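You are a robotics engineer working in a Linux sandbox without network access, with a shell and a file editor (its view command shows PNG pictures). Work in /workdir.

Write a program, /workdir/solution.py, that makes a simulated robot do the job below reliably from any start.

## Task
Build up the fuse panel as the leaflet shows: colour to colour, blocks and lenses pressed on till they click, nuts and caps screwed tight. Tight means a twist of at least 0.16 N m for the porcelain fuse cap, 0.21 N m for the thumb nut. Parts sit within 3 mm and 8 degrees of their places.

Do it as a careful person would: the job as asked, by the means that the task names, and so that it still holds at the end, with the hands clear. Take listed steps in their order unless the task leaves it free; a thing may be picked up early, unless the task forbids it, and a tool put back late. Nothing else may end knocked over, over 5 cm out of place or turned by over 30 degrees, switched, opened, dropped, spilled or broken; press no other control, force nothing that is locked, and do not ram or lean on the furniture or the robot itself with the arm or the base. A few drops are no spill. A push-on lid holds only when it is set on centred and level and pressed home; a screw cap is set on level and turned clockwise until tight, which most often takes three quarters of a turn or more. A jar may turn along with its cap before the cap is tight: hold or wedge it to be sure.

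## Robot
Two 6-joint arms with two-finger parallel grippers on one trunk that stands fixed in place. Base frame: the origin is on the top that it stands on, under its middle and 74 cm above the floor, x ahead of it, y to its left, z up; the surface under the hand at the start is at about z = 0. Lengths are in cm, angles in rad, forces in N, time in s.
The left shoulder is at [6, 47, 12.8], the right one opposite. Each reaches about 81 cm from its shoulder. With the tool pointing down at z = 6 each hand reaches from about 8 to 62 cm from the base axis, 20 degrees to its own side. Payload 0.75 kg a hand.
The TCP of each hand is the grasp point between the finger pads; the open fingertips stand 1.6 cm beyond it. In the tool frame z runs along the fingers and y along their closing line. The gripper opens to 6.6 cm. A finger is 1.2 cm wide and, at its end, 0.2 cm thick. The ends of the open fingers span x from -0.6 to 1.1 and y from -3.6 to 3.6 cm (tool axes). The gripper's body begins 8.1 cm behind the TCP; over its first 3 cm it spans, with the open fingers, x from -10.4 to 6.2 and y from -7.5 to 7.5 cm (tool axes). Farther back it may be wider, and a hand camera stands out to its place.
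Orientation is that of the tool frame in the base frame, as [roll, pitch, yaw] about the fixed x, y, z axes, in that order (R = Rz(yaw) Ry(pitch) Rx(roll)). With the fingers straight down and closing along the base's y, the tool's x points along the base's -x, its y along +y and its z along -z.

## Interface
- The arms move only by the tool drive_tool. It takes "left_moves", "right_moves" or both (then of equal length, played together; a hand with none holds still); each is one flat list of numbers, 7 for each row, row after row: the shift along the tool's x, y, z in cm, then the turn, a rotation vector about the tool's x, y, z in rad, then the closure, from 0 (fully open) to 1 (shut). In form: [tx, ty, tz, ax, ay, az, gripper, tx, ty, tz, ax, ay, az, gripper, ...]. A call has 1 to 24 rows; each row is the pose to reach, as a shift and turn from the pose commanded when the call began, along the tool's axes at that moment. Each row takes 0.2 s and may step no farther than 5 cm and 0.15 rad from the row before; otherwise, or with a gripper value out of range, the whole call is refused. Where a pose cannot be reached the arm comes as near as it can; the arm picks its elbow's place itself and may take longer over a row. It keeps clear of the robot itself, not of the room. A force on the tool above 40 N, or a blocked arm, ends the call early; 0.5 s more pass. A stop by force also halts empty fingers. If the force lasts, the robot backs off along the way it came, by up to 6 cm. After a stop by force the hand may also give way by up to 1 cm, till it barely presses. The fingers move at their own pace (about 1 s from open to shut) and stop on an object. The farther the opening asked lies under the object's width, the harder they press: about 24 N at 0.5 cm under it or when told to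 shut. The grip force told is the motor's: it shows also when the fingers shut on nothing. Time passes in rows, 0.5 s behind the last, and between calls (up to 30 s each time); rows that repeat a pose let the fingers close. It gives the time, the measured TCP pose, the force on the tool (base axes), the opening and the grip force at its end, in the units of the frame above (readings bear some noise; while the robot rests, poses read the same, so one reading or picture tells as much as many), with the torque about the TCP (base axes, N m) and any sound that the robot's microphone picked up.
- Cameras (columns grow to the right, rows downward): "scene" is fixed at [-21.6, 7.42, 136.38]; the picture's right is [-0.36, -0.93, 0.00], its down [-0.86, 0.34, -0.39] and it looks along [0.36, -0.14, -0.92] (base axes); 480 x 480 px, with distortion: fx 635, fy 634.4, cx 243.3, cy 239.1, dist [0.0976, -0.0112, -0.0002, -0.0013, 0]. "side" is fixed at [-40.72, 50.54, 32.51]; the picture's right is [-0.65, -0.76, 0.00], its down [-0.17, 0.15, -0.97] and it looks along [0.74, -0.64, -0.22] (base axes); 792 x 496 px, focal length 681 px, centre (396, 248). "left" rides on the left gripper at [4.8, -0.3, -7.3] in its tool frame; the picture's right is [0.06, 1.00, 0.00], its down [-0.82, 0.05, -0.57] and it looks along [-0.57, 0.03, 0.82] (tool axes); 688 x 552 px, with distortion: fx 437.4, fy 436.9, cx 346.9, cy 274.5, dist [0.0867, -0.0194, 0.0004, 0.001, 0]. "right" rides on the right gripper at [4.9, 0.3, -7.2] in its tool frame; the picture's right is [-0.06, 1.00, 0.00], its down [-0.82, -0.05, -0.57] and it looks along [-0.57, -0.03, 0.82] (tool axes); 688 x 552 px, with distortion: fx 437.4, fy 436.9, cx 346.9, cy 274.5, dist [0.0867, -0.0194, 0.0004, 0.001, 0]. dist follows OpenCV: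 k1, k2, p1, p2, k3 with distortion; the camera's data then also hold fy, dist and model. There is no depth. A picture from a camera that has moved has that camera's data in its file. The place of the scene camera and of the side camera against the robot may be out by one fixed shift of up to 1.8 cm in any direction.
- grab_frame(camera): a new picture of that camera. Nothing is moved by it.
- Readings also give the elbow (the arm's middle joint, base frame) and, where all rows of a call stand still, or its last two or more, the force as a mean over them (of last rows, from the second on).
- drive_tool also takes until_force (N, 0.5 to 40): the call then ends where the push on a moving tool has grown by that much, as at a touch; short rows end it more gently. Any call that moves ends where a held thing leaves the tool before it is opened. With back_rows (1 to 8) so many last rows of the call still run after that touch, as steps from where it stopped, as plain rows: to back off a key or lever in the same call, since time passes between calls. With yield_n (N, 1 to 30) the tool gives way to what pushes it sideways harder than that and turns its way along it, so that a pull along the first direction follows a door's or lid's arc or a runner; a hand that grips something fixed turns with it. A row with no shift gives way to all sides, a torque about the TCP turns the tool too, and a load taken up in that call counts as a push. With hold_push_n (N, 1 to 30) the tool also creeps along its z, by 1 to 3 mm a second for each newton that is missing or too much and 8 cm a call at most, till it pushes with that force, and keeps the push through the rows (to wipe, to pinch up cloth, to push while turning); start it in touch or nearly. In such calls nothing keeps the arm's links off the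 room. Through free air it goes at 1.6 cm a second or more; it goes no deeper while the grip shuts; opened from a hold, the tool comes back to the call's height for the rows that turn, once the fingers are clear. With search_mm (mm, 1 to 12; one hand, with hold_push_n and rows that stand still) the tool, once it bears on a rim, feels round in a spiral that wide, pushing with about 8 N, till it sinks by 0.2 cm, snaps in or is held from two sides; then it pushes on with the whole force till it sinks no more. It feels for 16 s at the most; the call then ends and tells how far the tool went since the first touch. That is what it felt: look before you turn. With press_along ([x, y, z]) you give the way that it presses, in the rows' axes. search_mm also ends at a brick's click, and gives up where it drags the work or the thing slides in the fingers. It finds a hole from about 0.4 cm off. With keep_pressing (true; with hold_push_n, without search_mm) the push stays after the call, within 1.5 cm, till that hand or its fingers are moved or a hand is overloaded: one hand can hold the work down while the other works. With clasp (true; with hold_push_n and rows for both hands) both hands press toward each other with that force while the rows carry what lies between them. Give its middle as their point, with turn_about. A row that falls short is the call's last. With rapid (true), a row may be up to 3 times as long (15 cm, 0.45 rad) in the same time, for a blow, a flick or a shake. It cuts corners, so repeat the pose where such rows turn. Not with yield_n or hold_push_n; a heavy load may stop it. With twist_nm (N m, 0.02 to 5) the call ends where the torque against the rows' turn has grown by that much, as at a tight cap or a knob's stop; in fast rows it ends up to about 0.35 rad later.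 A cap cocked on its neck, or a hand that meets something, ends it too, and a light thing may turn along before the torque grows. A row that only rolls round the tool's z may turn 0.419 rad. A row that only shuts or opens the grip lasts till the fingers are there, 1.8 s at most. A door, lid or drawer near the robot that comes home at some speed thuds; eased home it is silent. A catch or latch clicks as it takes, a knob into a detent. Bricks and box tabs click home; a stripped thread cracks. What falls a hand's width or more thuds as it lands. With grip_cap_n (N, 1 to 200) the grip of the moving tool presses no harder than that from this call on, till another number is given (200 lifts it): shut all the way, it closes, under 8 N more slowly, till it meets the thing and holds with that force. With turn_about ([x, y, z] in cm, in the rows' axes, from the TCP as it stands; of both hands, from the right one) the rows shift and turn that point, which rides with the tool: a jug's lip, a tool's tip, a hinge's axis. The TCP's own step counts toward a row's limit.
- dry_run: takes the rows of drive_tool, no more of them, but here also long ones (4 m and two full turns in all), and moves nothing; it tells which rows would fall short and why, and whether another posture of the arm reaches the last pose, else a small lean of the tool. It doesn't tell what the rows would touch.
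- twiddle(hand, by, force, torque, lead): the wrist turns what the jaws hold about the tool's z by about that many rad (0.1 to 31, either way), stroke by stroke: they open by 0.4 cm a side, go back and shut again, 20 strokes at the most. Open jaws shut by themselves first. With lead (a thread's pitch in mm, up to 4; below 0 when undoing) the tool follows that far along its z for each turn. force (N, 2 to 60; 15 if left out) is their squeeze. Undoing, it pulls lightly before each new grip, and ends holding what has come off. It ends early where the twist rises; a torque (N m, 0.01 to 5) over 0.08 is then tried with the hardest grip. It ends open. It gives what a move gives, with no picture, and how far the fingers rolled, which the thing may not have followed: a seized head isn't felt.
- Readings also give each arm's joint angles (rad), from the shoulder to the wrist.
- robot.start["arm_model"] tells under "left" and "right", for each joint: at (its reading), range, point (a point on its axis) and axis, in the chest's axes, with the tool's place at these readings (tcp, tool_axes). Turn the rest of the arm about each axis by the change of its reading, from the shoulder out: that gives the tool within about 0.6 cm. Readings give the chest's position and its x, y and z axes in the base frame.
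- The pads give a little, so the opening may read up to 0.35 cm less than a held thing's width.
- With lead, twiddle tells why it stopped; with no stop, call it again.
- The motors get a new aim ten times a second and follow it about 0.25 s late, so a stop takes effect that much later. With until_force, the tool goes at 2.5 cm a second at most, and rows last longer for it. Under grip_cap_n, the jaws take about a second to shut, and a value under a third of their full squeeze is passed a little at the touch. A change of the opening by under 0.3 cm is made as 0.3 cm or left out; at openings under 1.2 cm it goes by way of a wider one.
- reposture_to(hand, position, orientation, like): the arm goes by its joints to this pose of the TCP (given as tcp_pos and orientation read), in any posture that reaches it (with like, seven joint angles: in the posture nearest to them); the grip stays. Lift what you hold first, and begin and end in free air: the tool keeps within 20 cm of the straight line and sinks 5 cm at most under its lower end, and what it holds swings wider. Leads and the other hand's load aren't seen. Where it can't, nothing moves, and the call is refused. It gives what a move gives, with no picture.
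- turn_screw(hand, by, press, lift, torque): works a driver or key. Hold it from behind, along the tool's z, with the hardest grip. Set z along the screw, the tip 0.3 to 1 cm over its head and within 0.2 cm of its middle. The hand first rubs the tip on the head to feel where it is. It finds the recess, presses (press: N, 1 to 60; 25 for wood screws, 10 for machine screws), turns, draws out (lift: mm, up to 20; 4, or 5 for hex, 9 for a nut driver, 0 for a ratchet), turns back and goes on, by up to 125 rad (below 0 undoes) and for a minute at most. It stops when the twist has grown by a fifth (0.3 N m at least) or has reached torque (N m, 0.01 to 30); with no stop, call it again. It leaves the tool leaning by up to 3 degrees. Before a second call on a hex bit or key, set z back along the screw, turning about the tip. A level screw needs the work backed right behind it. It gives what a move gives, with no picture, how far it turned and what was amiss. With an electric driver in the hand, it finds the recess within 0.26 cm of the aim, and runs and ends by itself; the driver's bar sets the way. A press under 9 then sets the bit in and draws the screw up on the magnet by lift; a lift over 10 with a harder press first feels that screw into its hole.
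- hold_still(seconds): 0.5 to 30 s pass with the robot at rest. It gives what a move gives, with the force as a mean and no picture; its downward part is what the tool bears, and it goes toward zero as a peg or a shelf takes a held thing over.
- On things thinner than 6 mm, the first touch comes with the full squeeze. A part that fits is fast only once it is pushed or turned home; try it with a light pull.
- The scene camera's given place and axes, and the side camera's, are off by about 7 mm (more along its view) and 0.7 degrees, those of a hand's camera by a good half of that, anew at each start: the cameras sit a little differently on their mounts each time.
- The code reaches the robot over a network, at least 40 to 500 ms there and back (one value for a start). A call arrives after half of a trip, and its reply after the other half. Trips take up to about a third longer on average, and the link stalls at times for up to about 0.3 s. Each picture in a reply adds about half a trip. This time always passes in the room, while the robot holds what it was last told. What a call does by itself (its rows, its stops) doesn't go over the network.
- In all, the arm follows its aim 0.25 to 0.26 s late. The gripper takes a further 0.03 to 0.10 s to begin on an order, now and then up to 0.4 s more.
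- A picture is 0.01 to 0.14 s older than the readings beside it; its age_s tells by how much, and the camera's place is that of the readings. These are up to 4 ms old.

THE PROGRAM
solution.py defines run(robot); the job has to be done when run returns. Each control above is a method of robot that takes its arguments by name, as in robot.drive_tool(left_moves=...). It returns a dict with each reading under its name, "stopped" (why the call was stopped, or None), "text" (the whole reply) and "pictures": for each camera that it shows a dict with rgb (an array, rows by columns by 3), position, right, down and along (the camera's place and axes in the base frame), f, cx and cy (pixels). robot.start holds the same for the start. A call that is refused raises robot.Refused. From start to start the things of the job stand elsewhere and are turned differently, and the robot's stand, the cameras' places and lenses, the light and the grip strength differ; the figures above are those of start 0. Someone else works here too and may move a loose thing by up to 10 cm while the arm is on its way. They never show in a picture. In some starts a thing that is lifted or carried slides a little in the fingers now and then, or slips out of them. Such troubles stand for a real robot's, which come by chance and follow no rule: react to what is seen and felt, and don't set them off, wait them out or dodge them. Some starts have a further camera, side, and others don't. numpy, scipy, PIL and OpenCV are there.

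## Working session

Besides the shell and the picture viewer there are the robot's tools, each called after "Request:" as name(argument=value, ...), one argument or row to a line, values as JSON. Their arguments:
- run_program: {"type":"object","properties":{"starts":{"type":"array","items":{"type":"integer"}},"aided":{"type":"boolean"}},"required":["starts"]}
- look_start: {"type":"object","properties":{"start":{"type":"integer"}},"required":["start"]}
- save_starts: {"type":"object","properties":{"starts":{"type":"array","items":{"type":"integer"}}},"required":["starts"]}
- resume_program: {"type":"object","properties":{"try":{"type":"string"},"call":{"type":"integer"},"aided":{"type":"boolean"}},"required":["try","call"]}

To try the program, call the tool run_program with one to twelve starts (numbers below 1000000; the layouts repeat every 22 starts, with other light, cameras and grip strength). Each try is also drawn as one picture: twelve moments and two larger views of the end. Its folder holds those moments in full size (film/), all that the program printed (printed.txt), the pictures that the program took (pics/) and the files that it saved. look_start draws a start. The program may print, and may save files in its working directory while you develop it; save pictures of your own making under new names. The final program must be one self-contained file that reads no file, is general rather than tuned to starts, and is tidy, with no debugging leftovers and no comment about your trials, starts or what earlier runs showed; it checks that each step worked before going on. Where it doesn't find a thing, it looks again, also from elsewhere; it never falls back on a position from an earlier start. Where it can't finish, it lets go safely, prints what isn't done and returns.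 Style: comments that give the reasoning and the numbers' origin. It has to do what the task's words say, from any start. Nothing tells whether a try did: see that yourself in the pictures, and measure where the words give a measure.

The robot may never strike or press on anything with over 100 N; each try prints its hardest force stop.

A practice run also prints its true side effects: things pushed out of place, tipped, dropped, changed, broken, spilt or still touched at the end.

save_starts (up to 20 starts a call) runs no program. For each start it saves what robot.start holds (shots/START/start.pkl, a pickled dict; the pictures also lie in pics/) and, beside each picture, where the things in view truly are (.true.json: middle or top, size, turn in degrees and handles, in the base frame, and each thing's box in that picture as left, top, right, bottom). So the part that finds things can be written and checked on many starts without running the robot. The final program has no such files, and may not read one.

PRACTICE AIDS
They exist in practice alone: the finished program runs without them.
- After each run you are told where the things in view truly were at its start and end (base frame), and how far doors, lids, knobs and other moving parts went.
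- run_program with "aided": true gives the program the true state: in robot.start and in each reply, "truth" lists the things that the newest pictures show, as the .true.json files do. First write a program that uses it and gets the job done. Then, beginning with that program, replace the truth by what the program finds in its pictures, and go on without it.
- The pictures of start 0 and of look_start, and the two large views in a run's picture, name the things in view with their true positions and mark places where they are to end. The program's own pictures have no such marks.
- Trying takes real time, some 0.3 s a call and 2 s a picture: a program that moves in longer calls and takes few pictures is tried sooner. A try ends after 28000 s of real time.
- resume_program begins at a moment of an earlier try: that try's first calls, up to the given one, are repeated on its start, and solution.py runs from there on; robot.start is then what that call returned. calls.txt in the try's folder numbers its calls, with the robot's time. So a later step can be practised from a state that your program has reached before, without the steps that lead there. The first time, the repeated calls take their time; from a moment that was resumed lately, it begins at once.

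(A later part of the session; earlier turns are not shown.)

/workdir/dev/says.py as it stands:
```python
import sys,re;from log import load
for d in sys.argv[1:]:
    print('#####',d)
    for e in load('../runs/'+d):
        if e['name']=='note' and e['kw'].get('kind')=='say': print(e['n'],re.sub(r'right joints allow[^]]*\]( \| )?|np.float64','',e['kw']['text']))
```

```bash
cd /workdir/dev; python3 says.py 019_start80 | cut -c1-260
```

```text
##### 019_start80
0 TROUBLE test ['_run_code', '<module>', 'run', 'build', 'once']
0  empty_hands
5  seated block [0.03 0.28 0.39] tilt 2.4 q 0.64 True truth ([(array([0. , 0.3]), 8, [1.5, 4.2])], [27.5, -15.0], -90.0)
5  take_again block
7    settle 0.10 3.00  tips [-10.92   2.29   6.3 ] tilt 1.0 q6 -2.075 F [1.0, 1.2, -0.5] tw -0.017 w 2.60/0 
8    slide 0.50 {'until_force': 14} tips [-10.74   2.47   4.39] tilt 0.2 q6 -2.063 F [-1.1, -2.1, 0.1] tw 0.013 w 2.60/0 
9    slide 0.25 {'until_force': 14} tips [-10.62   2.37   3.03] tilt 0.3 q6 -2.063 F [-0.7, -3.8, 0.2] tw 0.035 w 2.60/0 
10    settle 0.12 3.00  tips [-10.9    2.3    3.01] tilt 0.5 q6 -2.077 F [2.2, 4.4, 0.2] tw -0.022 w 2.60/0 
11    set_opening 0.00  tips [-10.74   2.24   3.  ] tilt 0.4 q6 -2.075 F [0.5, 0.4, 0.0] tw 0.026 w 1.38/32 
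12    press 10.00 1.20  part [-10.87   2.63   1.85] tilt 0.7 q6 -2.075 F [-1.1, -4.0, 13.6] tw 0.018 w 1.38/32 
13    press 13.00 1.20  part [-10.88   2.65   1.85] tilt 1.0 q6 -2.075 F [-2.0, -2.4, 15.2] tw 0.052 w 1.40/32 
14    press 16.00 1.20  part [-10.9    2.65   1.83] tilt 1.4 q6 -2.075 F [-2.1, -4.3, 17.2] tw 0.036 w 1.40/32 
15    press 19.00 1.20  part [-10.91   2.65   1.82] tilt 1.8 q6 -2.075 F [-2.8, -5.0, 21.0] tw 0.023 w 1.40/32 
16    press 22.00 1.20  part [-10.92   2.66   1.82] tilt 2.2 q6 -2.075 F [-3.8, -6.7, 24.4] tw -0.010 w 1.40/32 
17    press 25.00 1.20  part [-10.93   2.67   1.8 ] tilt 2.6 q6 -2.077 F [-3.3, -5.8, 27.6] tw -0.080 w 1.40/32 
18    press 28.00 1.20  part [-10.96   2.67   1.79] tilt 3.3 q6 -2.079 F [-4.1, -6.8, 30.0] tw 0.042 w 1.40/32 
19    press 30.00 1.20  part [-10.97   2.7    1.73] tilt 3.5 q6 -2.079 F [-4.1, -6.9, 32.6] tw -0.114 w 1.40/32 
20    press 1.50 1.00  part [-10.88   2.68   1.76] tilt 1.1 q6 -2.079 F [-3.4, -6.2, 1.1] tw 0.072 w 1.38/32 
21    set_opening 2.29  tips [-10.85   2.33   2.85] tilt 0.6 q6 -2.079 F [-2.3, -2.7, 1.6] tw 0.013 w 2.28/0 
22    slide 0.30  tips [-10.72   2.36   6.55] tilt 0.8 q6 -2.073 F [1.3, 2.9, -0.8] tw -0.032 w 2.28/0 
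22  fasten block True -> False
24  seated block [-0.04  0.31  0.39] tilt 2.0 q 0.64 False truth ([(array([-0.1,  0.3]), 8, [1.5, 4.2])], [27.5, -15.0], -90.0)
27  seated block [-0.03  0.03  0.42] tilt 0.7 q 0.62 False truth ([(array([-0.1,  0.3]), 8, [1.5, 4.2])], [27.5, -15.0], -90.0)
27 TROUBLE the blue block is not home in its place ['_run_module_as_main', '_run_code', '<module>', 'run', 'build']
27  empty_hands
32  seated block [-0.05  0.31  0.43] tilt 1.8 q 0.61 False truth ([(array([-0.1,  0.3]), 8, [1.5, 4.2])], [27.5, -15.0], -90.0)
35  seated block [-0.04  0.05  0.42] tilt 0.4 q 0.63 False truth ([(array([-0.1,  0.3]), 8, [1.5, 4.2])], [27.5, -15.0], -90.0)
35  take_out block ([(array([-0.1,  0.3]), 8, [1.5, 4.2])], [27.5, -15.0], -90.0)
35  take_again block
36    settle 0.10 3.00  tips [-10.84   2.99   6.27] tilt 0.4 q6 1.065 F [2.6, 4.6, -0.5] tw -0.002 w 2.28/0 
37    slide 0.50 {'until_force': 14} tips [-10.69   2.99   4.41] tilt 0.4 q6 1.073 F [-0.8, -1.8, -0.7] tw 0.014 w 2.28/0 
38    slide 0.25 {'until_force': 14} tips [-10.89   3.02   3.15] tilt 0.4 q6 1.068 F [-0.6, -1.8, 1.8] tw 0.029 w 2.28/0 
39    slide  tips [-10.71   2.96   2.95] tilt 0.3 q6 1.068 F [-1.9, -0.4, 0.3] tw 0.001 w 2.28/0 
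39    settle 0.12 3.00  tips [-10.71   2.96   2.95] tilt 0.3 q6 1.068 F [-1.9, -0.4, 0.3] tw 0.001 w 2.28/0 
40    set_opening 0.00  tips [-10.75   2.87   2.94] tilt 0.1 q6 1.068 F [0.1, 0.6, 1.5] tw -0.044 w 1.38/32 
40  set_aside [12.5  -5.    1.04]
41    slide 0.30 {'until_force': 12} part [-10.61   2.64   6.04] tilt 0.1 q6 1.068 F [-0.2, 1.1, -1.7] tw -0.038 w 1.38/33 
41  put_down; panel [([27.5, -15.0, 3.0], 0, -90.0)]
43  refit [-0.08  0.01  2.77] [-3.48  1.44 -7.21] 0.45 w 1.38
44    slide {'until_force': 14} part [-10.11 -14.64   0.7 ] tilt 0.4 q6 1.300 F [-0.3, 1.2, 0.1] tw -0.061 w 1.38/32 
45    slide 0.20 {'until_force': 7} part [-10.19 -14.78   0.02] tilt 0.3 q6 1.288 F [-0.4, -0.9, 1.2] tw -0.025 w 1.38/32 
46    set_opening 2.34  part [-10.21 -14.64  -0.03] tilt 0.1 q6 1.288 F [0.1, 0.9, 1.5] tw 0.013 w 2.38/0 
47    slide 0.40  tips [-10.01 -14.26   4.54] tilt 0.8 q6 1.422 F [-0.9, -0.6, -2.9] tw 0.031 w 2.38/0 
48  inspect right blue block [12.43 -5.1   1.04] 0.63 -> (array([ 0.02,  0.02, -0.02]), '0.86 up 1.0 top 2.0')
48  taken out ([(array([-10.2, -14.8]), 0, [0.0, 2.1]), (array([18.1, -0.4]), 90, [0.0, 1.5])], [27.5, -15.0], -90.0)
48  choose blue block cost 0.1 right tilt 0 None
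50  inspect right blue block [12.45 -5.08  1.02] 0.86 -> (array([0.05, 0.  , 0.02]), '0.88 up 1.0 top 4.0')
56  refit [0.32 0.01 2.68] [0.34 0.51 0.38] 0.56 w 1.38
56  picked blue block True
56 @@ install ('block', 'blue') call 56 t 387.4
58  refit [0.34 0.01 2.64] [ 0.24 -0.36  0.35] 0.54 w 1.38
58  aim [ 0.73  0.05 -0.78  0.21  0.21  0.09] 0.84 378
59    slide 0.30 {'until_force': 12} part [-10.92   2.31   2.37] tilt 0.3 q6 1.073 F [-0.8, -0.9, 0.1] tw -0.057 w 1.38/32 
60    slide  part [-10.86   2.5    2.43] tilt 0.1 q6 1.073 F [-1.8, -4.2, -0.3] tw -0.018 w 1.38/32 
61    settle 0.05  part [-10.82   2.61   2.43] tilt 0.2 q6 1.079 F [-1.9, -4.1, -1.0] tw -0.010 w 1.38/32 
62    slide 0.20 {'until_force': 8} part [-11.01   2.68   2.04] tilt 0.5 q6 1.073 F [-0.6, -0.8, 0.1] tw 0.024 w 1.38/32 STOP 4 force
63    press 9.00 {'search_mm': 4} part [-10.85   2.6    1.55] tilt 0.6 q6 1.073 F [1.5, 3.6, 8.5] tw -0.020 w 1.38/32 the right tool went since the first touch: [-0.12, -0.27, -0.48]
65    press 10.00 1.20  part [-10.87   2.62   1.54] tilt 1.1 q6 1.075 F [-1.6, -3.8, 11.3] tw 0.053 w 1.38/32 
66    press 13.00 1.20  part [-10.87   2.63   1.54] tilt 1.1 q6 1.075 F [-1.5, -4.4, 14.3] tw -0.016 w 1.38/32 
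67    press 16.00 1.20  part [-10.87   2.62   1.52] tilt 1.4 q6 1.075 F [-2.4, -6.4, 17.3] tw 0.076 w 1.38/32 
68    press 19.00 1.20  part [-10.88   2.62   1.51] tilt 1.5 q6 1.075 F [-4.0, -8.7, 20.7] tw 0.050 w 1.38/32 
69    press 22.00 1.20  part [-10.88   2.63   1.5 ] tilt 1.5 q6 1.075 F [-4.3, -9.4, 23.6] tw 0.029 w 1.38/32 
70    press 25.00 1.20  part [-10.84   2.57   1.41] tilt 1.4 q6 1.073 F [-5.4, -11.4, 27.3] tw 0.070 w 1.40/32 heard: snap
71    press 1.50 1.00  part [-10.79   2.58   1.45] tilt 1.0 q6 1.073 F [-2.2, -5.3, -1.1] tw 0.056 w 1.40/32 
72    set_opening 2.29  tips [-10.74   2.88   2.49] tilt 1.9 q6 1.073 F [-2.1, -5.3, 0.7] tw 0.012 w 2.28/0 
73    slide 0.30  tips [-10.73   2.85   6.14] tilt 1.2 q6 1.073 F [0.8, 0.4, -2.9] tw 0.027 w 2.28/0 
73  fasten block False -> True
75  seated block [ 0.02 -0.11  0.13] tilt 1.3 q 0.70 True truth ([(array([0., 0.]), 0, [1.5, 3.6])], [27.5, -15.0], -90.0)
75  empty_hands
```

View /workdir/runs/019_start80/film.png

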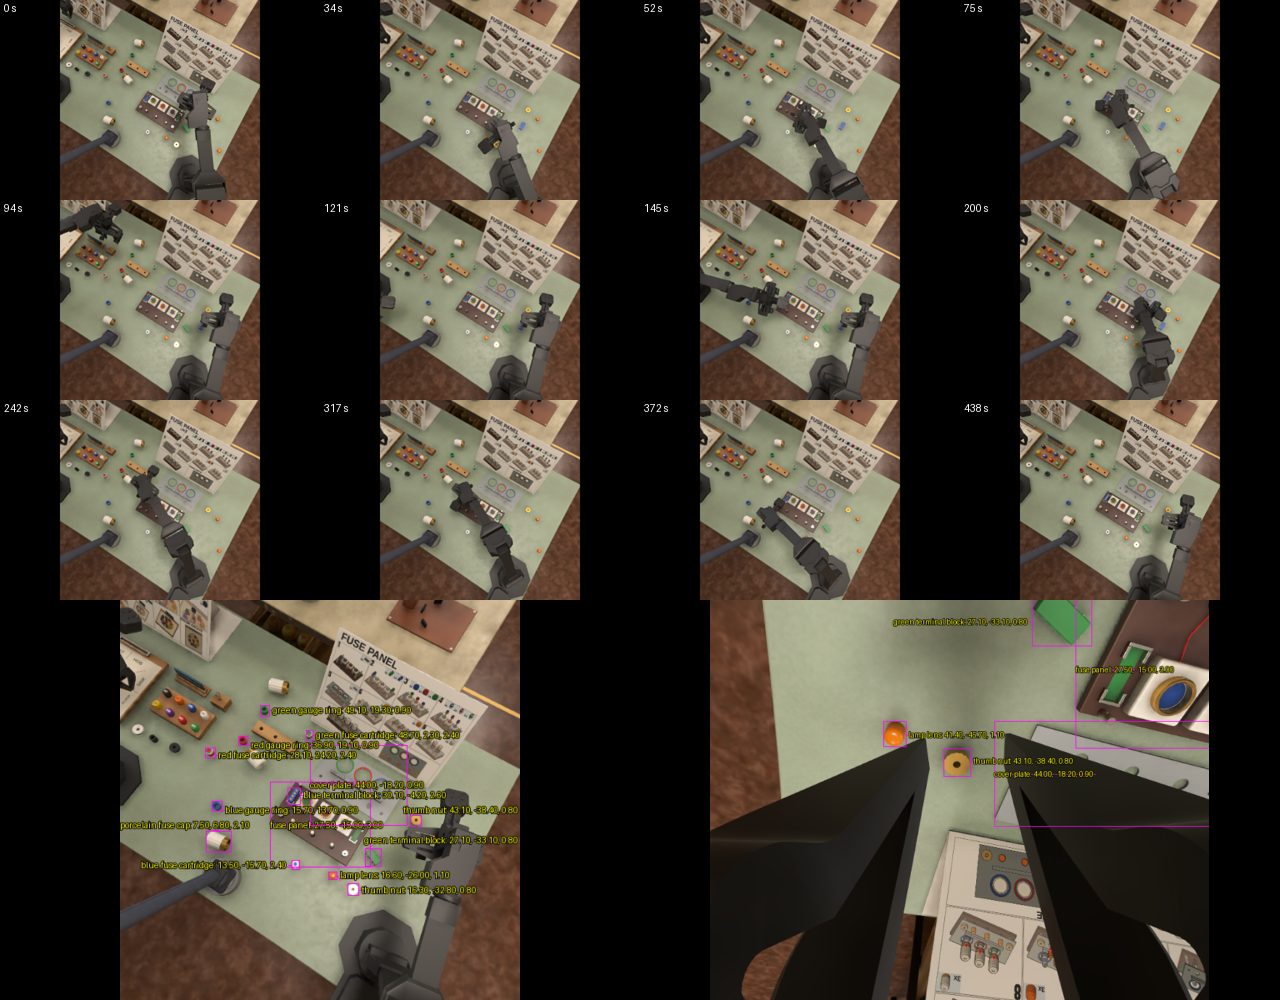

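```bash
cd /workdir/dev; cat z5.py; for r in 70 75 78 79 80 81 82 83 84 85 86 87; do echo "== $r"; python3 says.py 018_start$r | grep -E "tighten|seated (cap|nut)" | sed -E 's/ tips.*w ([0-9.]+\/[0-9]+).*/ w \1/; s/truth.*//' | cut -c1-170 | awk '{ if ($2=="tighten") {printf "%s %s(%d) %s | ", $3,$4,NF-6,$NF} else {print $3,$4,$5,$6,$7,$8,$9,$10,$11,$12,$13} }'; done
```

```text
from log import load
import glob,sys,collections,numpy as np
for f in sorted(glob.glob('../runs/%s*/log.pkl'%sys.argv[1])):
    d=f.split('/')[2];L=load('../runs/'+d);H=collections.Counter();St=collections.Counter();F=0;job=''
    for e in L:
        r=e['r']
        if e['name']=='note' and e['kw'].get('kind')=='say' and e['kw']['text'].startswith('@@'): job=e['kw']['text'].split('call')[0][3:]
        if r.get('heard'): H[r['heard'][:60]]+=1
        if r.get('stopped') and 'as much as was asked' not in r['stopped']: St[(job,r['stopped'].split(': ',1)[-1][:45])]+=1
        for h in('left','right'):
            if h+'_force' in r: F=max(F,np.linalg.norm(r[h+'_force']))
    print(d,'maxF %.0f'%F,dict(H));print('    ',dict(St))
== 70
True 0.42(7) 2.69/26 | nut [ 0.08 -0.06 -0.02] tilt 0.5 q 0.72 True 
True 0.41(2) 2.80/25 | nut [0.03 0.03 0.04] tilt 0.6 q 0.74 True  
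True 0.38(3) 3.99/25 | cap [-0.01 -0.08 0.07] tilt 0.8 q 0.76 True  
True 0.36(2) 4.03/23 | cap [-0.06 0.01 0.08] tilt 1.1 q 0.75 True  
True 0.47(2) 3.99/24 | cap [0.01 0.02 0.11] tilt 0.7 q 0.76 True  
== 75
True 0.41(5) 2.68/32 | nut [ 0.13 -0.06 -0.04] tilt 0.3 q 0.73 True 
True 0.40(3) 2.69/32 | nut [ 0.01 -0.01 -0.03] tilt 0.3 q 0.73 True 
True 0.37(3) 3.97/32 | cap [ 0.08 -0.1 0.09] tilt 1.2 q 0.82 True 
True 0.43(3) 4.08/31 | cap [ 0.07 -0.02 0.12] tilt 0.7 q 0.78 True 
True 0.36(3) 4.01/32 | cap [-0.01 -0.06 0.08] tilt 1.2 q 0.83 True  
== 78
True 0.40(3) 2.70/30 | nut [ 0.05 -0.09 -0.06] tilt 0.2 q 0.72 True 
True 0.42(6) 2.70/30 | nut [-0.05 0.01 -0.05] tilt 0.3 q 0.72 True  
False 0.00(1) 4.09/30 | True 0.33(3) 4.09/30 | cap [-0. -0.06 0.14] tilt 0.8 q 0.80 True  
True 0.33(2) 3.97/27 | cap [0.01 0.06 0.02] tilt 0.9 q 0.78 True  
True 0.59(3) 3.97/27 | cap [-0.03 0. 0.12] tilt 0.7 q 0.80 True  
== 79
True 0.42(3) 2.76/32 | nut [-0.07 0.12 -0.08] tilt 0.4 q 0.72 True  
True 0.41(2) 2.69/33 | nut [-0.16 -0.02 -0.02] tilt 0.1 q 0.72 True  
True 0.32(2) 4.03/32 | cap [-0.11 0.09 0.08] tilt 1.2 q 0.79 True  
True 0.58(3) 4.09/32 | cap [-0.05 0.09 0.14] tilt 0.2 q 0.79 True  
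True 0.37(3) 3.98/33 | cap [-0.1 0.07 0.12] tilt 0.7 q 0.81 True  
== 80
True 0.43(6) 2.68/32 | nut [ 0.02 0.02 -0.04] tilt 0.1 q 0.71 True 
True 0.43(3) 2.70/32 | nut [-0.02 -0.15 0.07] tilt 0.2 q 0.70 True  
True 0.33(3) 4.10/32 | cap [ 0.03 -0.02 0.05] tilt 0.7 q 0.78 True 
True 0.34(2) 4.02/31 | cap [ 0.06 -0.06 0.09] tilt 0.4 q 0.75 True 
True 0.36(4) 4.10/32 | cap [ 0.03 -0.05 0.08] tilt 0.7 q 0.80 True 
== 81
True 0.46(3) 2.69/33 | nut [ 0. 0.09 -0.06] tilt 0.0 q 0.74 True 
True 0.41(2) 2.70/33 | nut [ 0. -0.05 0.07] tilt 0.3 q 0.72 True 
True 0.37(3) 4.10/33 | cap [0.02 0.04 0.09] tilt 1.0 q 0.79 True  
True 0.33(2) 4.00/32 | cap [-0. 0.02 0.14] tilt 0.7 q 0.80 True  
cap [0.02 0.02 0.01] tilt 0.4 q 0.22 True  
cap [-0.06 -0.03 -0.03] tilt 0.6 q 0.26 True  
cap [-0.02 0.04 0.09] tilt 0.9 q 0.28 True  
True 0.32(6) 4.08/32 | cap [0.02 0.02 0.16] tilt 0.5 q 0.80 True  
== 82
True 0.46(3) 2.69/33 | nut [-0.08 -0.03 0. ] tilt 0.4 q 0.69 True 
True 0.40(6) 2.69/32 | nut [-0.12 -0.07 -0.05] tilt 0.0 q 0.73 True  
True 0.71(3) 3.99/30 | cap [0. 0. 0.03] tilt 1.1 q 0.79 True  
True 0.38(2) 3.99/33 | cap [-0.03 0.05 0. ] tilt 1.1 q 0.79 True 
True 0.48(3) 4.03/34 | cap [-0.09 0. 0.07] tilt 0.5 q 0.76 True  
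== 83
False 0.26(14) 2.69/31 | True 0.47(3) 2.85/31 | nut [0.14 0.02 0.02] tilt 0.2 q 0.74 True  
True 0.40(2) 2.69/31 | nut [ 0.16 -0.06 0.04] tilt 0.7 q 0.75 True 
True 0.34(2) 4.09/31 | cap [ 0.11 -0.01 0.09] tilt 0.9 q 0.80 True 
True 0.36(3) 3.98/28 | cap [ 0.13 -0.01 0.08] tilt 0.3 q 0.79 True 
True 0.35(3) 3.98/28 | cap [ 0.13 -0.05 0.13] tilt 0.7 q 0.80 True 
== 84
True 0.44(5) 2.70/30 | nut [ 0.03 0.06 -0.03] tilt 0.2 q 0.74 True 
False 0.38(24) 2.70/30 | True 0.46(3) 2.68/30 | nut [-0.01 -0.04 -0.03] tilt 0.7 q 0.71 True  
True 0.34(3) 4.09/30 | cap [-0.01 -0.05 0.08] tilt 1.5 q 0.78 True  
True 0.33(2) 4.00/29 | cap [-0. -0.03 0.12] tilt 1.0 q 0.81 True  
True 0.35(6) 4.00/29 | cap [ 0.02 -0.05 0.12] tilt 0.6 q 0.76 True 
== 85
nut [-0.02 -0.05 -0.07] tilt 0.3 q 0.07 True  
nut [-0.03 0. 0.04] tilt 0.1 q 0.08 True  
nut [ 0.05 -0.01 0.06] tilt 0.2 q 0.11 True 
True 0.44(3) 2.82/24 | nut [ 0.11 -0.01 -0.06] tilt 0.2 q 0.72 True 
nut [-0.04 0. 0.2 ] tilt 0.1 q 0.09 True 
nut [-0. 0. -0.11] tilt 0.1 q 0.09 True  
nut [0.11 0.08 1.13] tilt 0.4 q 0.16 False  
True 0.40(3) 2.69/24 | nut [ 0.02 -0.12 -0.01] tilt 0.9 q 0.74 True 
True 0.63(3) 4.00/21 | cap [ 0.11 -0. 0.11] tilt 0.6 q 0.76 True 
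True 0.38(3) 4.10/24 | cap [ 0.07 -0.01 0.12] tilt 0.9 q 0.77 True 
True 0.50(3) 4.00/22 | cap [ 0.01 -0.02 0.1 ] tilt 1.3 q 0.84 True
== 86
True 0.49(14) 2.70/33 | nut [ 0.03 0.11 -0.05] tilt 0.5 q 0.70 True 
True 0.55(3) 2.70/34 | nut [-0.06 -0.11 -0.08] tilt 0.4 q 0.70 True  
True 0.36(2) 4.10/33 | cap [0.06 0.11 0.09] tilt 0.6 q 0.79 True  
True 0.43(3) 4.08/33 | cap [-0. 0.09 0.05] tilt 1.1 q 0.81 True  
True 0.36(3) 3.97/30 | cap [0.03 0. 0.14] tilt 0.9 q 0.81 True  
== 87
True 0.46(9) 2.70/29 | nut [ 0.09 0.05 -0.04] tilt 0.4 q 0.70 True 
True 0.44(2) 2.70/29 | nut [ 0.02 -0.07 0.02] tilt 0.3 q 0.72 True 
False 0.00(1) 3.98/26 | True 0.43(3) 3.98/28 | cap [0.09 0.07 0.09] tilt 0.7 q 0.75 True  
True 0.56(3) 4.00/29 | cap [ 0.03 -0. 0.06] tilt 1.2 q 0.78 True 
True 0.46(3) 4.09/29 | cap [0.08 0. 0.11] tilt 0.6 q 0.83 True  
```

```bash
cd /workdir; cat src/s1_geometry.py src/s3_vision.py
```

```text
from collections import namedtuple
from contextlib import suppress
from copy import copy
from dataclasses import dataclass, replace
from functools import lru_cache
from itertools import combinations, groupby, islice, product

import cv2
import numpy as np
from scipy.optimize import least_squares
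from scipy.spatial.transform import Rotation

cv2.setNumThreads(1)


class Trouble(Exception):
    """A step did not work out; the message says which."""


class Slipped(Trouble):
    """The robot reports that the held thing has left the fingers."""


# A fit to a picture that shows something unforeseen may also fail in its arithmetic.
MISHAPS = (Trouble, ArithmeticError, ValueError, cv2.error)


# ---------------------------------------------------------------- geometry
# Poses are 4 x 4 matrices; lengths are in cm, angles in rad.

X, Y, Z = np.eye(3)
norm = np.linalg.norm


def rot_x(a):
    c, s = np.cos(a), np.sin(a)
    return np.array([[1, 0, 0], [0, c, -s], [0, s, c]])


def rot_y(a):
    c, s = np.cos(a), np.sin(a)
    return np.array([[c, 0, s], [0, 1, 0], [-s, 0, c]])


def rot_z(a):
    c, s = np.cos(a), np.sin(a)
    return np.array([[c, -s, 0], [s, c, 0], [0, 0, 1]])


def rot(vector):
    return cv2.Rodrigues(np.array(vector, float))[0]


def rotvec(R):
    return Rotation.from_matrix(R).as_rotvec()


def pose(R=np.eye(3), p=(0, 0, 0)):
    T = np.eye(4)
    T[:3, :3], T[:3, 3] = R, p
    return T


def shift(x=0., y=0., z=0.):
    return pose(p=(x, y, z))


def inv(T):
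    return pose(T[:3, :3].T, -T[:3, :3].T @ T[:3, 3])


def apply(T, points):
    return np.asarray(points) @ T[:3, :3].T + T[:3, 3]


def nudged(T, step):
    """T shifted by step[:3] and turned about its own origin by step[3:], in the outer axes."""
    return pose(rot(step[3:]) @ T[:3, :3], T[:3, 3] + step[:3])


def difference(T, origin):
    """The step that nudges origin to T."""
    return np.r_[T[:3, 3] - origin[:3, 3], rotvec(T[:3, :3] @ origin[:3, :3].T)]


def angle_between(a, b):
    return np.arccos(np.clip(a @ b / norm(a) / norm(b), -1, 1))


def yaw_of(T):
    return np.arctan2(T[1, 0], T[0, 0])


def level(T):
    """The nearest pose that lies flat on the table."""
    return pose(rot_z(yaw_of(T)), T[:3, 3] * [1, 1, 0])


def wrap(a):
    return (a + np.pi) % (2 * np.pi) - np.pi


DOWN = np.diag([-1., 1., -1.])      # fingers straight down, closing along y


# -------------------------------------------------------------- kinematics
# Link lengths and joint ranges are those of robot.start["arm_model"]. Of its
# seven joints the third never moves; the other six are a waist, a shoulder,
# an elbow and a spherical wrist.

UPPER_ARM = np.array([5.955, 0., 30.])
FOREARM = 30.
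HAND = 19.975
# Inside the true ranges by a margin for the readings' errors. The elbow is
# kept bent and the wrist on one side of its singularity, so that every pose
# has one posture and straight joint paths join all postures.
JOINT_LOW = np.array([-2.95, -1.75, .45, -1.95, .3, -2.98])
JOINT_HIGH = np.array([2.95, 1.2, 3., 1.95, 2.17, 2.98])


def links(shoulder, q):
    """Elbow, wrist, the six joint axes and the tool's pose at the joint angles q."""
    waist = rot_z(q[0])
    upper = waist @ rot_y(q[1])
    fore = upper @ rot_y(q[2])
    rolled = fore @ rot_z(q[3])
    tool = rolled @ rot_y(q[4]) @ rot_z(q[5])
    elbow = shoulder + upper @ UPPER_ARM
    wrist = elbow + FOREARM * fore[:, 2]
    axes = np.array([Z, waist[:, 1], waist[:, 1], fore[:, 2], rolled[:, 1], tool[:, 2]])
    return elbow, wrist, axes, pose(tool, wrist + HAND * tool[:, 2])


def forward(shoulder, q):
    return links(shoulder, q)[3]


def inverse(shoulder, T):
    """The joint angles for the tool pose T, or None beyond the arm's length."""
    x, y, z = T[:3, 3] - HAND * T[:3, 2] - shoulder
    upper, crook = norm(UPPER_ARM), np.arctan2(UPPER_ARM[0], UPPER_ARM[2])
    cosine = (x * x + y * y + z * z - upper ** 2 - FOREARM ** 2) / (2 * upper * FOREARM)
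    if abs(cosine) > 1:
        return None
    bend = np.arccos(cosine)
    q0, q2 = np.arctan2(y, x), bend + crook
    q1 = np.arctan2(np.hypot(x, y), z) - crook - np.arctan2(FOREARM * np.sin(bend),
                                                            upper + FOREARM * cosine)
    W = (rot_z(q0) @ rot_y(q1 + q2)).T @ T[:3, :3]
    return np.array([q0, q1, q2, np.arctan2(W[1, 2], W[0, 2]),
                     np.arccos(np.clip(W[2, 2], -1, 1)), np.arctan2(W[2, 1], -W[2, 0])])


def jacobian(shoulder, q, point):
    """Shift of a point that rides on the tool, and the tool's turn, per rad of each joint."""
    elbow, wrist, axes, _ = links(shoulder, q)
    pivots = np.array([shoulder, shoulder, elbow, wrist, wrist, wrist])
    return np.r_[np.cross(axes, point - pivots).T, axes.T]


def weight_torque(shoulder, q):
    """Torque (N m) of the arm's own weight about each joint, for links of about 0.75 kg."""
    elbow, wrist, axes, tool = links(shoulder, q)
    pivots = np.array([shoulder, shoulder, elbow, wrist, wrist, wrist])
    torque = np.zeros(6)
    for centre, joints in (((shoulder + elbow) / 2, 2), ((elbow + wrist) / 2, 3),
                           (wrist + 9 * tool[:3, 2], 6)):
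        lever = (centre - pivots[:joints]) / 100
        torque[:joints] += 7.3 * (lever[:, 0] * axes[:joints, 1] - lever[:, 1] * axes[:joints, 0])
    return torque


# ------------------------------------------------------------------ vision
# Things are located by drawing their model into the picture and moving it
# until its outlines lie on colour edges.

# Typical colours, once a picture is balanced so that the table reads as listed.
COLOURS = dict(table=(150, 150, 112), board=(86, 61, 46), white=(200, 185, 154),
               brass=(160, 115, 45), red=(170, 48, 38), green=(68, 130, 62), blue=(58, 82, 135),
               orange=(215, 100, 12), black=(30, 24, 19), bulb=(182, 167, 131),
               steel=(140, 126, 100), grey=(155, 145, 128), glare=(245, 240, 195), any=(0, 0, 0))
# Upright walls get about half the light of the faces on top.
COLOURS.update({'dark ' + name: tuple(.55 * np.array(COLOURS[name]))
                for name in ('red', 'green', 'blue', 'brass', 'grey')})
COLOURS.update({'dark white': (160, 147, 120), 'polished': (110, 76, 28)})
COLOUR_INDEX = {name: i for i, name in enumerate(COLOURS)}
ANY, GLARE = COLOUR_INDEX['any'], COLOUR_INDEX['glare']


def hues(rgb):
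    """Greenness and warmth: colour ratios that do not change with the brightness."""
    r, g, b = np.moveaxis(np.log(rgb + np.float32(4)), -1, 0)
    return g - (r + b) / 2, (r - b) / 2


def white_balance(views):
    """Gains that give the table, the one pale green surface in these views, its listed colour."""
    rgb = np.concatenate([view.rgb[::6, ::6][~view.hidden[::6, ::6]] for view in views])
    green, warm = hues(rgb)
    table = (green > .07) & (green < .2) & (abs(warm - .11) < .17) & (rgb[:, 1] > 50)
    return (COLOURS['table'] / np.median(rgb[table], axis=0)).astype(np.float32)


def classify(rgb):
    """Name each pixel of a balanced picture by the index of a colour."""
    green, warm = hues(rgb)         # both are 0.14 for the table
    red = warm - green              # log of R / G
    bright = rgb[..., 1]
    rules = (('black', rgb.max(-1) < 38),
             ('blue', warm < -.08),
             ('green', (red < -.14) & (green > .22)),
             ('orange', (red > .55) & (green > .03) & (warm > .75)),
             ('red', (red > .55) & (green < -.13)),
             ('brass', (warm > .36) & (green > .17)),
             ('glare', (bright > 225) & (warm > .17)),
             ('table', (abs(green - .15) < .055) & (abs(warm - .14) < .13)),
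             ('white', (abs(green - .04) < .06) & (abs(warm - .11) < .17) & (bright > 70)))
    return np.select([rule for _, rule in rules], [COLOUR_INDEX[name] for name, _ in rules],
                     ANY).astype(np.uint8)


def tint(rgb):
    """Two hue coordinates and a brightness, scaled so that 1 is a clear difference."""
    total = rgb.sum(-1, keepdims=True) + 30
    return np.concatenate([(rgb[..., :1] - rgb[..., 1:2]) / total * 10,
                           (rgb[..., 2:] - rgb[..., 1:2]) / total * 10, np.log(total) * 1.2], -1)


TINTS = tint(np.array(list(COLOURS.values()), np.float32))
# Polished brass mirrors the room: its hue tells much, its brightness little.
TINT_WEIGHTS = np.array([(1, 1, .15 if name == 'polished' else 1) for name in COLOURS], np.float32)


@lru_cache(maxsize=2)
def straightening(size, f, fy, cx, cy, distortion):
    lens = np.array([[f, 0, cx], [0, fy, cy], [0, 0, 1]])
    ideal = np.array([[f, 0, cx], [0, f, cy], [0, 0, 1]])
    return cv2.initUndistortRectifyMap(lens, np.array(distortion), None, ideal, size, cv2.CV_32FC1)


def camera_pose(picture):
    return pose(np.array([picture[k] for k in ('right', 'down', 'along')]).T, picture['position'])


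class View:
    """A hand camera's picture, freed of distortion, with the arm's readings at the time."""

    def __init__(self, arm, picture):
        self.arm, self.read, self.joints, self.width = arm, arm.read, arm.joints, arm.width
        self.f, self.centre = picture['f'], np.array([picture['cx'], picture['cy']])
        self.size = picture['rgb'].shape[1::-1]
        maps = straightening(self.size, self.f, picture.get('fy', self.f), *self.centre,
                             tuple(picture.get('dist', np.zeros(5))))
        rgb = cv2.remap(picture['rgb'], *maps, cv2.INTER_CUBIC, borderMode=cv2.BORDER_REPLICATE)
        self.rgb = cv2.GaussianBlur(rgb, (0, 0), .7)
        self.rim = ~self.inside(np.stack(maps, -1), 1)
        self.refresh()

    def refresh(self):
        """Work out the camera's place and what the fingers hide from the arm's calibration."""
        self.tool = self.arm.corrected(self.read, self.joints)
        self.camera = self.tool @ self.arm.mount
        self.gain, self.known_classes = self.arm.gain, None
        hidden = self.rim.astype(np.uint8)
        for hull in finger_screens(self.width):
            uv = self.pixels(apply(inv(self.arm.mount), hull))
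            cv2.fillConvexPoly(hidden, cv2.convexHull(np.round(uv).astype(np.int32)), 1)
        margin = 7 if self.arm.calibrated else 41
        self.hidden = cv2.dilate(hidden, np.ones((margin, margin), np.uint8)) > 0

    @property
    def classes(self):
        if self.known_classes is None:
            self.known_classes = classify(self.rgb * self.gain)
        return self.known_classes

    def shows(self, *colours):
        return np.isin(self.classes, [COLOUR_INDEX[name] for name in colours]) & ~self.hidden

    def window(self, point, radius):
        """The part of the view round a point in the room, which is quicker to work on."""
        seen = apply(inv(self.camera), point)
        half = radius * self.f * norm(seen) / max(seen[2], 1) ** 2 + 12
        uv = self.pixels(seen)
        u0, v0 = np.clip(uv - half, 0, np.array(self.size) - 12).astype(int)
        u1, v1 = np.clip(uv + half, [u0 + 12, v0 + 12], self.size).astype(int)
        part = copy(self)
        part.centre, part.size = self.centre - [u0, v0], (u1 - u0, v1 - v0)
        part.rgb, part.rim, part.hidden, part.known_classes = (
            None if picture is None else picture[v0:v1, u0:u1]
            for picture in (self.rgb, self.rim, self.hidden, self.known_classes))
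        return part

    def pixels(self, in_camera):
        return in_camera[..., :2] / np.maximum(in_camera[..., 2:], .5) * self.f + self.centre

    def project(self, points):
        return self.pixels(apply(inv(self.camera), points))

    def inside(self, uv, margin=0):
        return ((uv >= margin) & (uv <= np.array(self.size) - 1 - margin)).all(-1)

    def sees(self, points):
        uv = self.project(np.atleast_2d(points))
        ok = self.inside(uv)
        u, v = np.round(uv[ok]).astype(int).T
        ok[ok] = ~self.hidden[v, u]
        return ok

    def ground(self, uv, z):
        """Where the rays through the pixels uv meet the height z."""
        uv = np.asarray(uv, float)
        rays = np.concatenate([(uv - self.centre) / self.f, np.ones_like(uv[..., :1])], -1)
        rays = rays @ self.camera[:3, :3].T
        eye = self.camera[:3, 3]
        return eye + rays * (z - eye[2]) / np.minimum(rays[..., 2:], -1e-3)

    def sample(self, uv):
        uv = uv.astype(np.float32)
        return self.gain * cv2.remap(self.rgb, uv[..., 0], uv[..., 1], cv2.INTER_LINEAR,
                                     borderMode=cv2.BORDER_REPLICATE)


def paint(view, model, to_camera):
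    """Draw the shapes back to front: the picture of their indices, and their silhouettes."""
    eye = inv(to_camera)[:3, 3]

    def nearness(i):
        points = model[i].points
        low, high = points.min(0), points.max(0)
        return (model[i].layer, -round(norm((low + high)[:2] / 2 - eye[:2]), 2),
                -max(low[2] - eye[2], eye[2] - high[2], 0), i)

    labels = np.full(view.size[::-1], -1, np.int16)
    silhouettes = []
    for i in sorted(range(len(model)), key=nearness):
        shape = model[i]
        if shape.facing is not None and (eye - shape.points[0]) @ shape.facing <= 0:
            continue
        points = apply(to_camera, shape.points)
        uv = view.pixels(points)
        if points[:, 2].min() < 1 or (uv.max(0) < 0).any() or (uv.min(0) > view.size).any():
            continue
        hull = cv2.convexHull(uv.astype(np.float32), returnPoints=False)[:, 0]
        cv2.fillConvexPoly(labels, np.round(uv[hull] * 16).astype(np.int32), i, shift=4)
        hull = np.r_[hull, hull[0]]
        silhouettes.append((i, shape.points[hull], uv[hull], points[hull, 2]))
    return labels, silhouettes


# Sample points on a model's visible outlines, with the colours expected on both sides.
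Outline = namedtuple('Outline', 'points uv normals inner outer glossy')


def outline(view, model, to_camera, behind='table', spacing=6., hidden=None):
    labels, silhouettes = paint(view, model, to_camera)
    if not silhouettes:
        return None
    rank = np.full(len(model) + 1, -1)
    points, normals, shape = [], [], []
    for order, (i, corners, uv, depth) in enumerate(silhouettes):
        rank[i] = order
        edges = np.diff(uv, axis=0)
        lengths = np.hypot(*edges.T) + 1e-9
        ends = np.r_[0, np.cumsum(lengths)]
        along = np.arange(spacing / 2, ends[-1], spacing)
        k = np.searchsorted(ends, along) - 1
        part = (along - ends[k]) / lengths[k]
        part = (part * depth[k] / (part * depth[k] + (1 - part) * depth[k + 1]))[:, None]
        points.append(corners[k] * (1 - part) + corners[k + 1] * part)
        normals.append(edges[k, ::-1] * [1, -1] / lengths[k, None])
        shape.append(np.full(len(k), i))
    points, normals, shape = map(np.concatenate, (points, normals, shape))
    uv = view.pixels(apply(to_camera, points))
    ok = view.inside(uv, 4) & (points[:, 2] > np.array([s.foot for s in model])[shape])
    points, normals, shape, uv = points[ok], normals[ok], shape[ok], uv[ok]

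    def beside(picture, distance):
        u, v = np.round(uv + distance * normals).astype(int).T
        return picture[v, u]

    colour = np.array([COLOUR_INDEX[s.colour] for s in model] + [COLOUR_INDEX[behind]])
    beyond = beside(labels, 2.5)
    inner, outer = colour[shape], colour[beyond]
    ok = (beside(labels, -2) == shape) & (rank[beyond] < rank[shape])
    ok &= (inner != outer) & (inner != ANY) & ~beside(view.hidden if hidden is None else hidden, 0)
    if ok.sum() < 10:
        return None
    glossy = np.array([s.glossy for s in model] + [False])[[shape, beyond],]
    return Outline(points[ok], uv[ok], normals[ok], inner[ok], outer[ok], glossy[:, ok])


def edge_scores(view, line, reach):
    """For each sample, how well each place along its normal looks like the expected edge."""
    steps = np.arange(-reach - 3, reach + 4)
    places = line.uv[:, None] + steps[:, None] * line.normals[:, None]
    aside = 1.2 * line.normals[:, None, ::-1] * [1, -1]
    profile = (view.sample(places + aside) + view.sample(places - aside)) / 2
    tints = tint(profile)
    inner, outer = (tints[:, :-6] + tints[:, 1:-5]) / 2, (tints[:, 6:] + tints[:, 5:-1]) / 2
    slope = norm(profile[:, 2:] - profile[:, :-2], axis=2)
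    before, here, after = slope[:, 1:-3], slope[:, 2:-2], slope[:, 3:-1]
    summit = np.clip((before - after) / (2 * np.minimum(before - 2 * here + after, -1e-3)), -.5, .5)
    unknown = (line.outer == ANY)[:, None]

    def likeness(inner_colour, outer_colour):
        want_inner, want_outer = TINTS[inner_colour][:, None], TINTS[outer_colour][:, None]
        weight = (TINT_WEIGHTS[inner_colour] * TINT_WEIGHTS[outer_colour])[:, None]
        miss_inner = (weight * (inner - want_inner) ** 2).sum(2)
        miss_outer = np.where(unknown, .5, (weight * (outer - want_outer) ** 2).sum(2))
        change = np.where(unknown[..., None], outer - inner, weight * (want_outer - want_inner))
        contrast = ((outer - inner) * change).sum(2) / ((change ** 2).sum(2) + 1e-2)
        return np.clip(2 * contrast, 0, 1) / (1 + miss_inner / 1.5) / (1 + miss_outer / 1.5)

    score = likeness(line.inner, line.outer)
    if line.glossy.any():
        glaring = np.where(line.glossy, GLARE, [line.inner, line.outer])
        score = np.maximum(score, .6 * likeness(*glaring))
    return score * here / (here + 8) * ((here >= before) & (here > after)), steps[3:-3] + summit


def sensitivity(view, camera, T, line):
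    """Each sample's place along its normal (px), and its change per step of the pose T."""
    levers = line.points @ T[:3, :3].T
    seen = apply(inv(camera), levers + T[:3, 3])
    depth = seen[:, 2:]
    pull = np.c_[line.normals, -(line.normals * seen[:, :2]).sum(1, keepdims=True) / depth]
    pull = (pull * view.f / depth) @ camera[:3, :3].T
    return (view.pixels(seen) * line.normals).sum(1), np.c_[pull, np.cross(levers, pull)]


# quality: the share of the outline that lies on a fitting edge, 0.75 to 0.9 at best.
# information: the inverse covariance of the pose that the edges alone give.
Fit = namedtuple('Fit', 'pose quality count information')


def fit(view, model, guess, spread, reaches=(24, 10, 4), camera=None, start=None, **drawing):
    """Fit a model's pose to the picture, drawn toward the guess as its spread says."""
    camera = view.camera if camera is None else camera
    prior = np.diag(1 / np.square(spread))
    T = guess if start is None else start
    for reach in reaches:
        line = outline(view, model, inv(camera) @ T, **drawing)
        if line is None:
            return Fit(T, 0., 0, np.zeros((6, 6)))
        score, offset = edge_scores(view, line, reach)
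        best = np.argsort(-score, 1)[:, :3]
        score = np.take_along_axis(score, best, 1)
        edges = (line.uv * line.normals).sum(1)[:, None] + np.take_along_axis(offset, best, 1)
        # Each sample weighs its three best edges; the tolerance narrows as the model settles.
        for tolerance in np.geomspace(reach / 2, max(reach / 10, .7), 7):
            places, J = sensitivity(view, camera, T, line)
            miss = edges - places[:, None]
            weights = score * np.exp(-miss ** 2 / (2 * tolerance ** 2))
            weights /= weights.sum(1, keepdims=True) + .08
            information = J.T @ (J * weights.sum(1, keepdims=True)) / (2 * tolerance) ** 2
            gradient = J.T @ (weights * miss).sum(1) / (2 * tolerance) ** 2
            T = nudged(T, np.linalg.solve(information + prior,
                                          gradient + prior @ difference(guess, T)))
    return Fit(T, weights.sum(1).mean(), len(weights), information)


def scan(view, model, guess, span, camera=None, **drawing):
    """The best pose on a grid of +-span (three of its six are not 0), as a start for fit."""
    camera = view.camera if camera is None else camera
    line = outline(view, model, inv(camera) @ guess, spacing=10, **drawing)
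    if line is None:
        return guess
    J = sensitivity(view, camera, guess, line)[1].astype(np.float32)
    counts = np.minimum(span * np.sqrt((J ** 2).mean(0)) / 2, 14).astype(int)
    ticks = [np.linspace(-s, s, 2 * n + 1) if n else [0] for s, n in zip(span, counts)]
    steps = np.stack(np.meshgrid(*ticks), -1).reshape(-1, 6).astype(np.float32)
    reach = 80
    score = edge_scores(view, line, reach)[0].astype(np.float32)
    score = cv2.blur(cv2.dilate(score, np.ones((1, 5), np.uint8)), (5, 1))
    score[:, [0, -1]] = 0
    total = sum(row[np.clip(steps @ pull + reach + .5, 0, 2 * reach).astype(int)]
                for row, pull in zip(score, J))
    return nudged(guess, steps[total.argmax()])


PLAIN = ('white', 'brass', 'red', 'green', 'blue', 'orange')


def agreement(view, model, T):
    """How well the model's coloured areas match the picture (0 to 1), and the share in sight."""
    labels = paint(view, model, inv(view.camera) @ T)[0]
    names = [s.colour.removeprefix('dark ') for s in model]
    wanted = np.array([COLOUR_INDEX[n] if n in PLAIN else ANY for n in names] + [ANY])
    # Walls, and flat faces that stand on edge, take on the table's colour, so they count for less.
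    on_edge = [s.facing is not None and abs(T[2, :3] @ s.facing) < .5 for s in model]
    weight = np.array([(.1 if edge else .3 if s.colour != n else 1.) * (n in PLAIN)
                       for s, n, edge in zip(model, names, on_edge)] + [0.], np.float32)[labels]
    body, seen = labels >= 0, ~view.hidden
    if not (body & seen).any():
        return 0., 0.
    classes = view.classes
    hits = np.where(classes == wanted[labels], 1., .6 * (classes == GLARE))
    distance = cv2.distanceTransform((~body).astype(np.uint8), cv2.DIST_L2, 3)
    near = (distance > 1.5) & (distance < .7 * view.f / norm(T[:3, 3] - view.camera[:3, 3]))
    spill = np.isin(classes[near & seen], wanted[wanted != ANY]).sum()
    points = np.concatenate([s.points for s in model])[::5]
    return ((hits * weight)[seen].sum() / (weight[seen].sum() + spill + 1),
            view.sees(apply(T, points)).mean())
```

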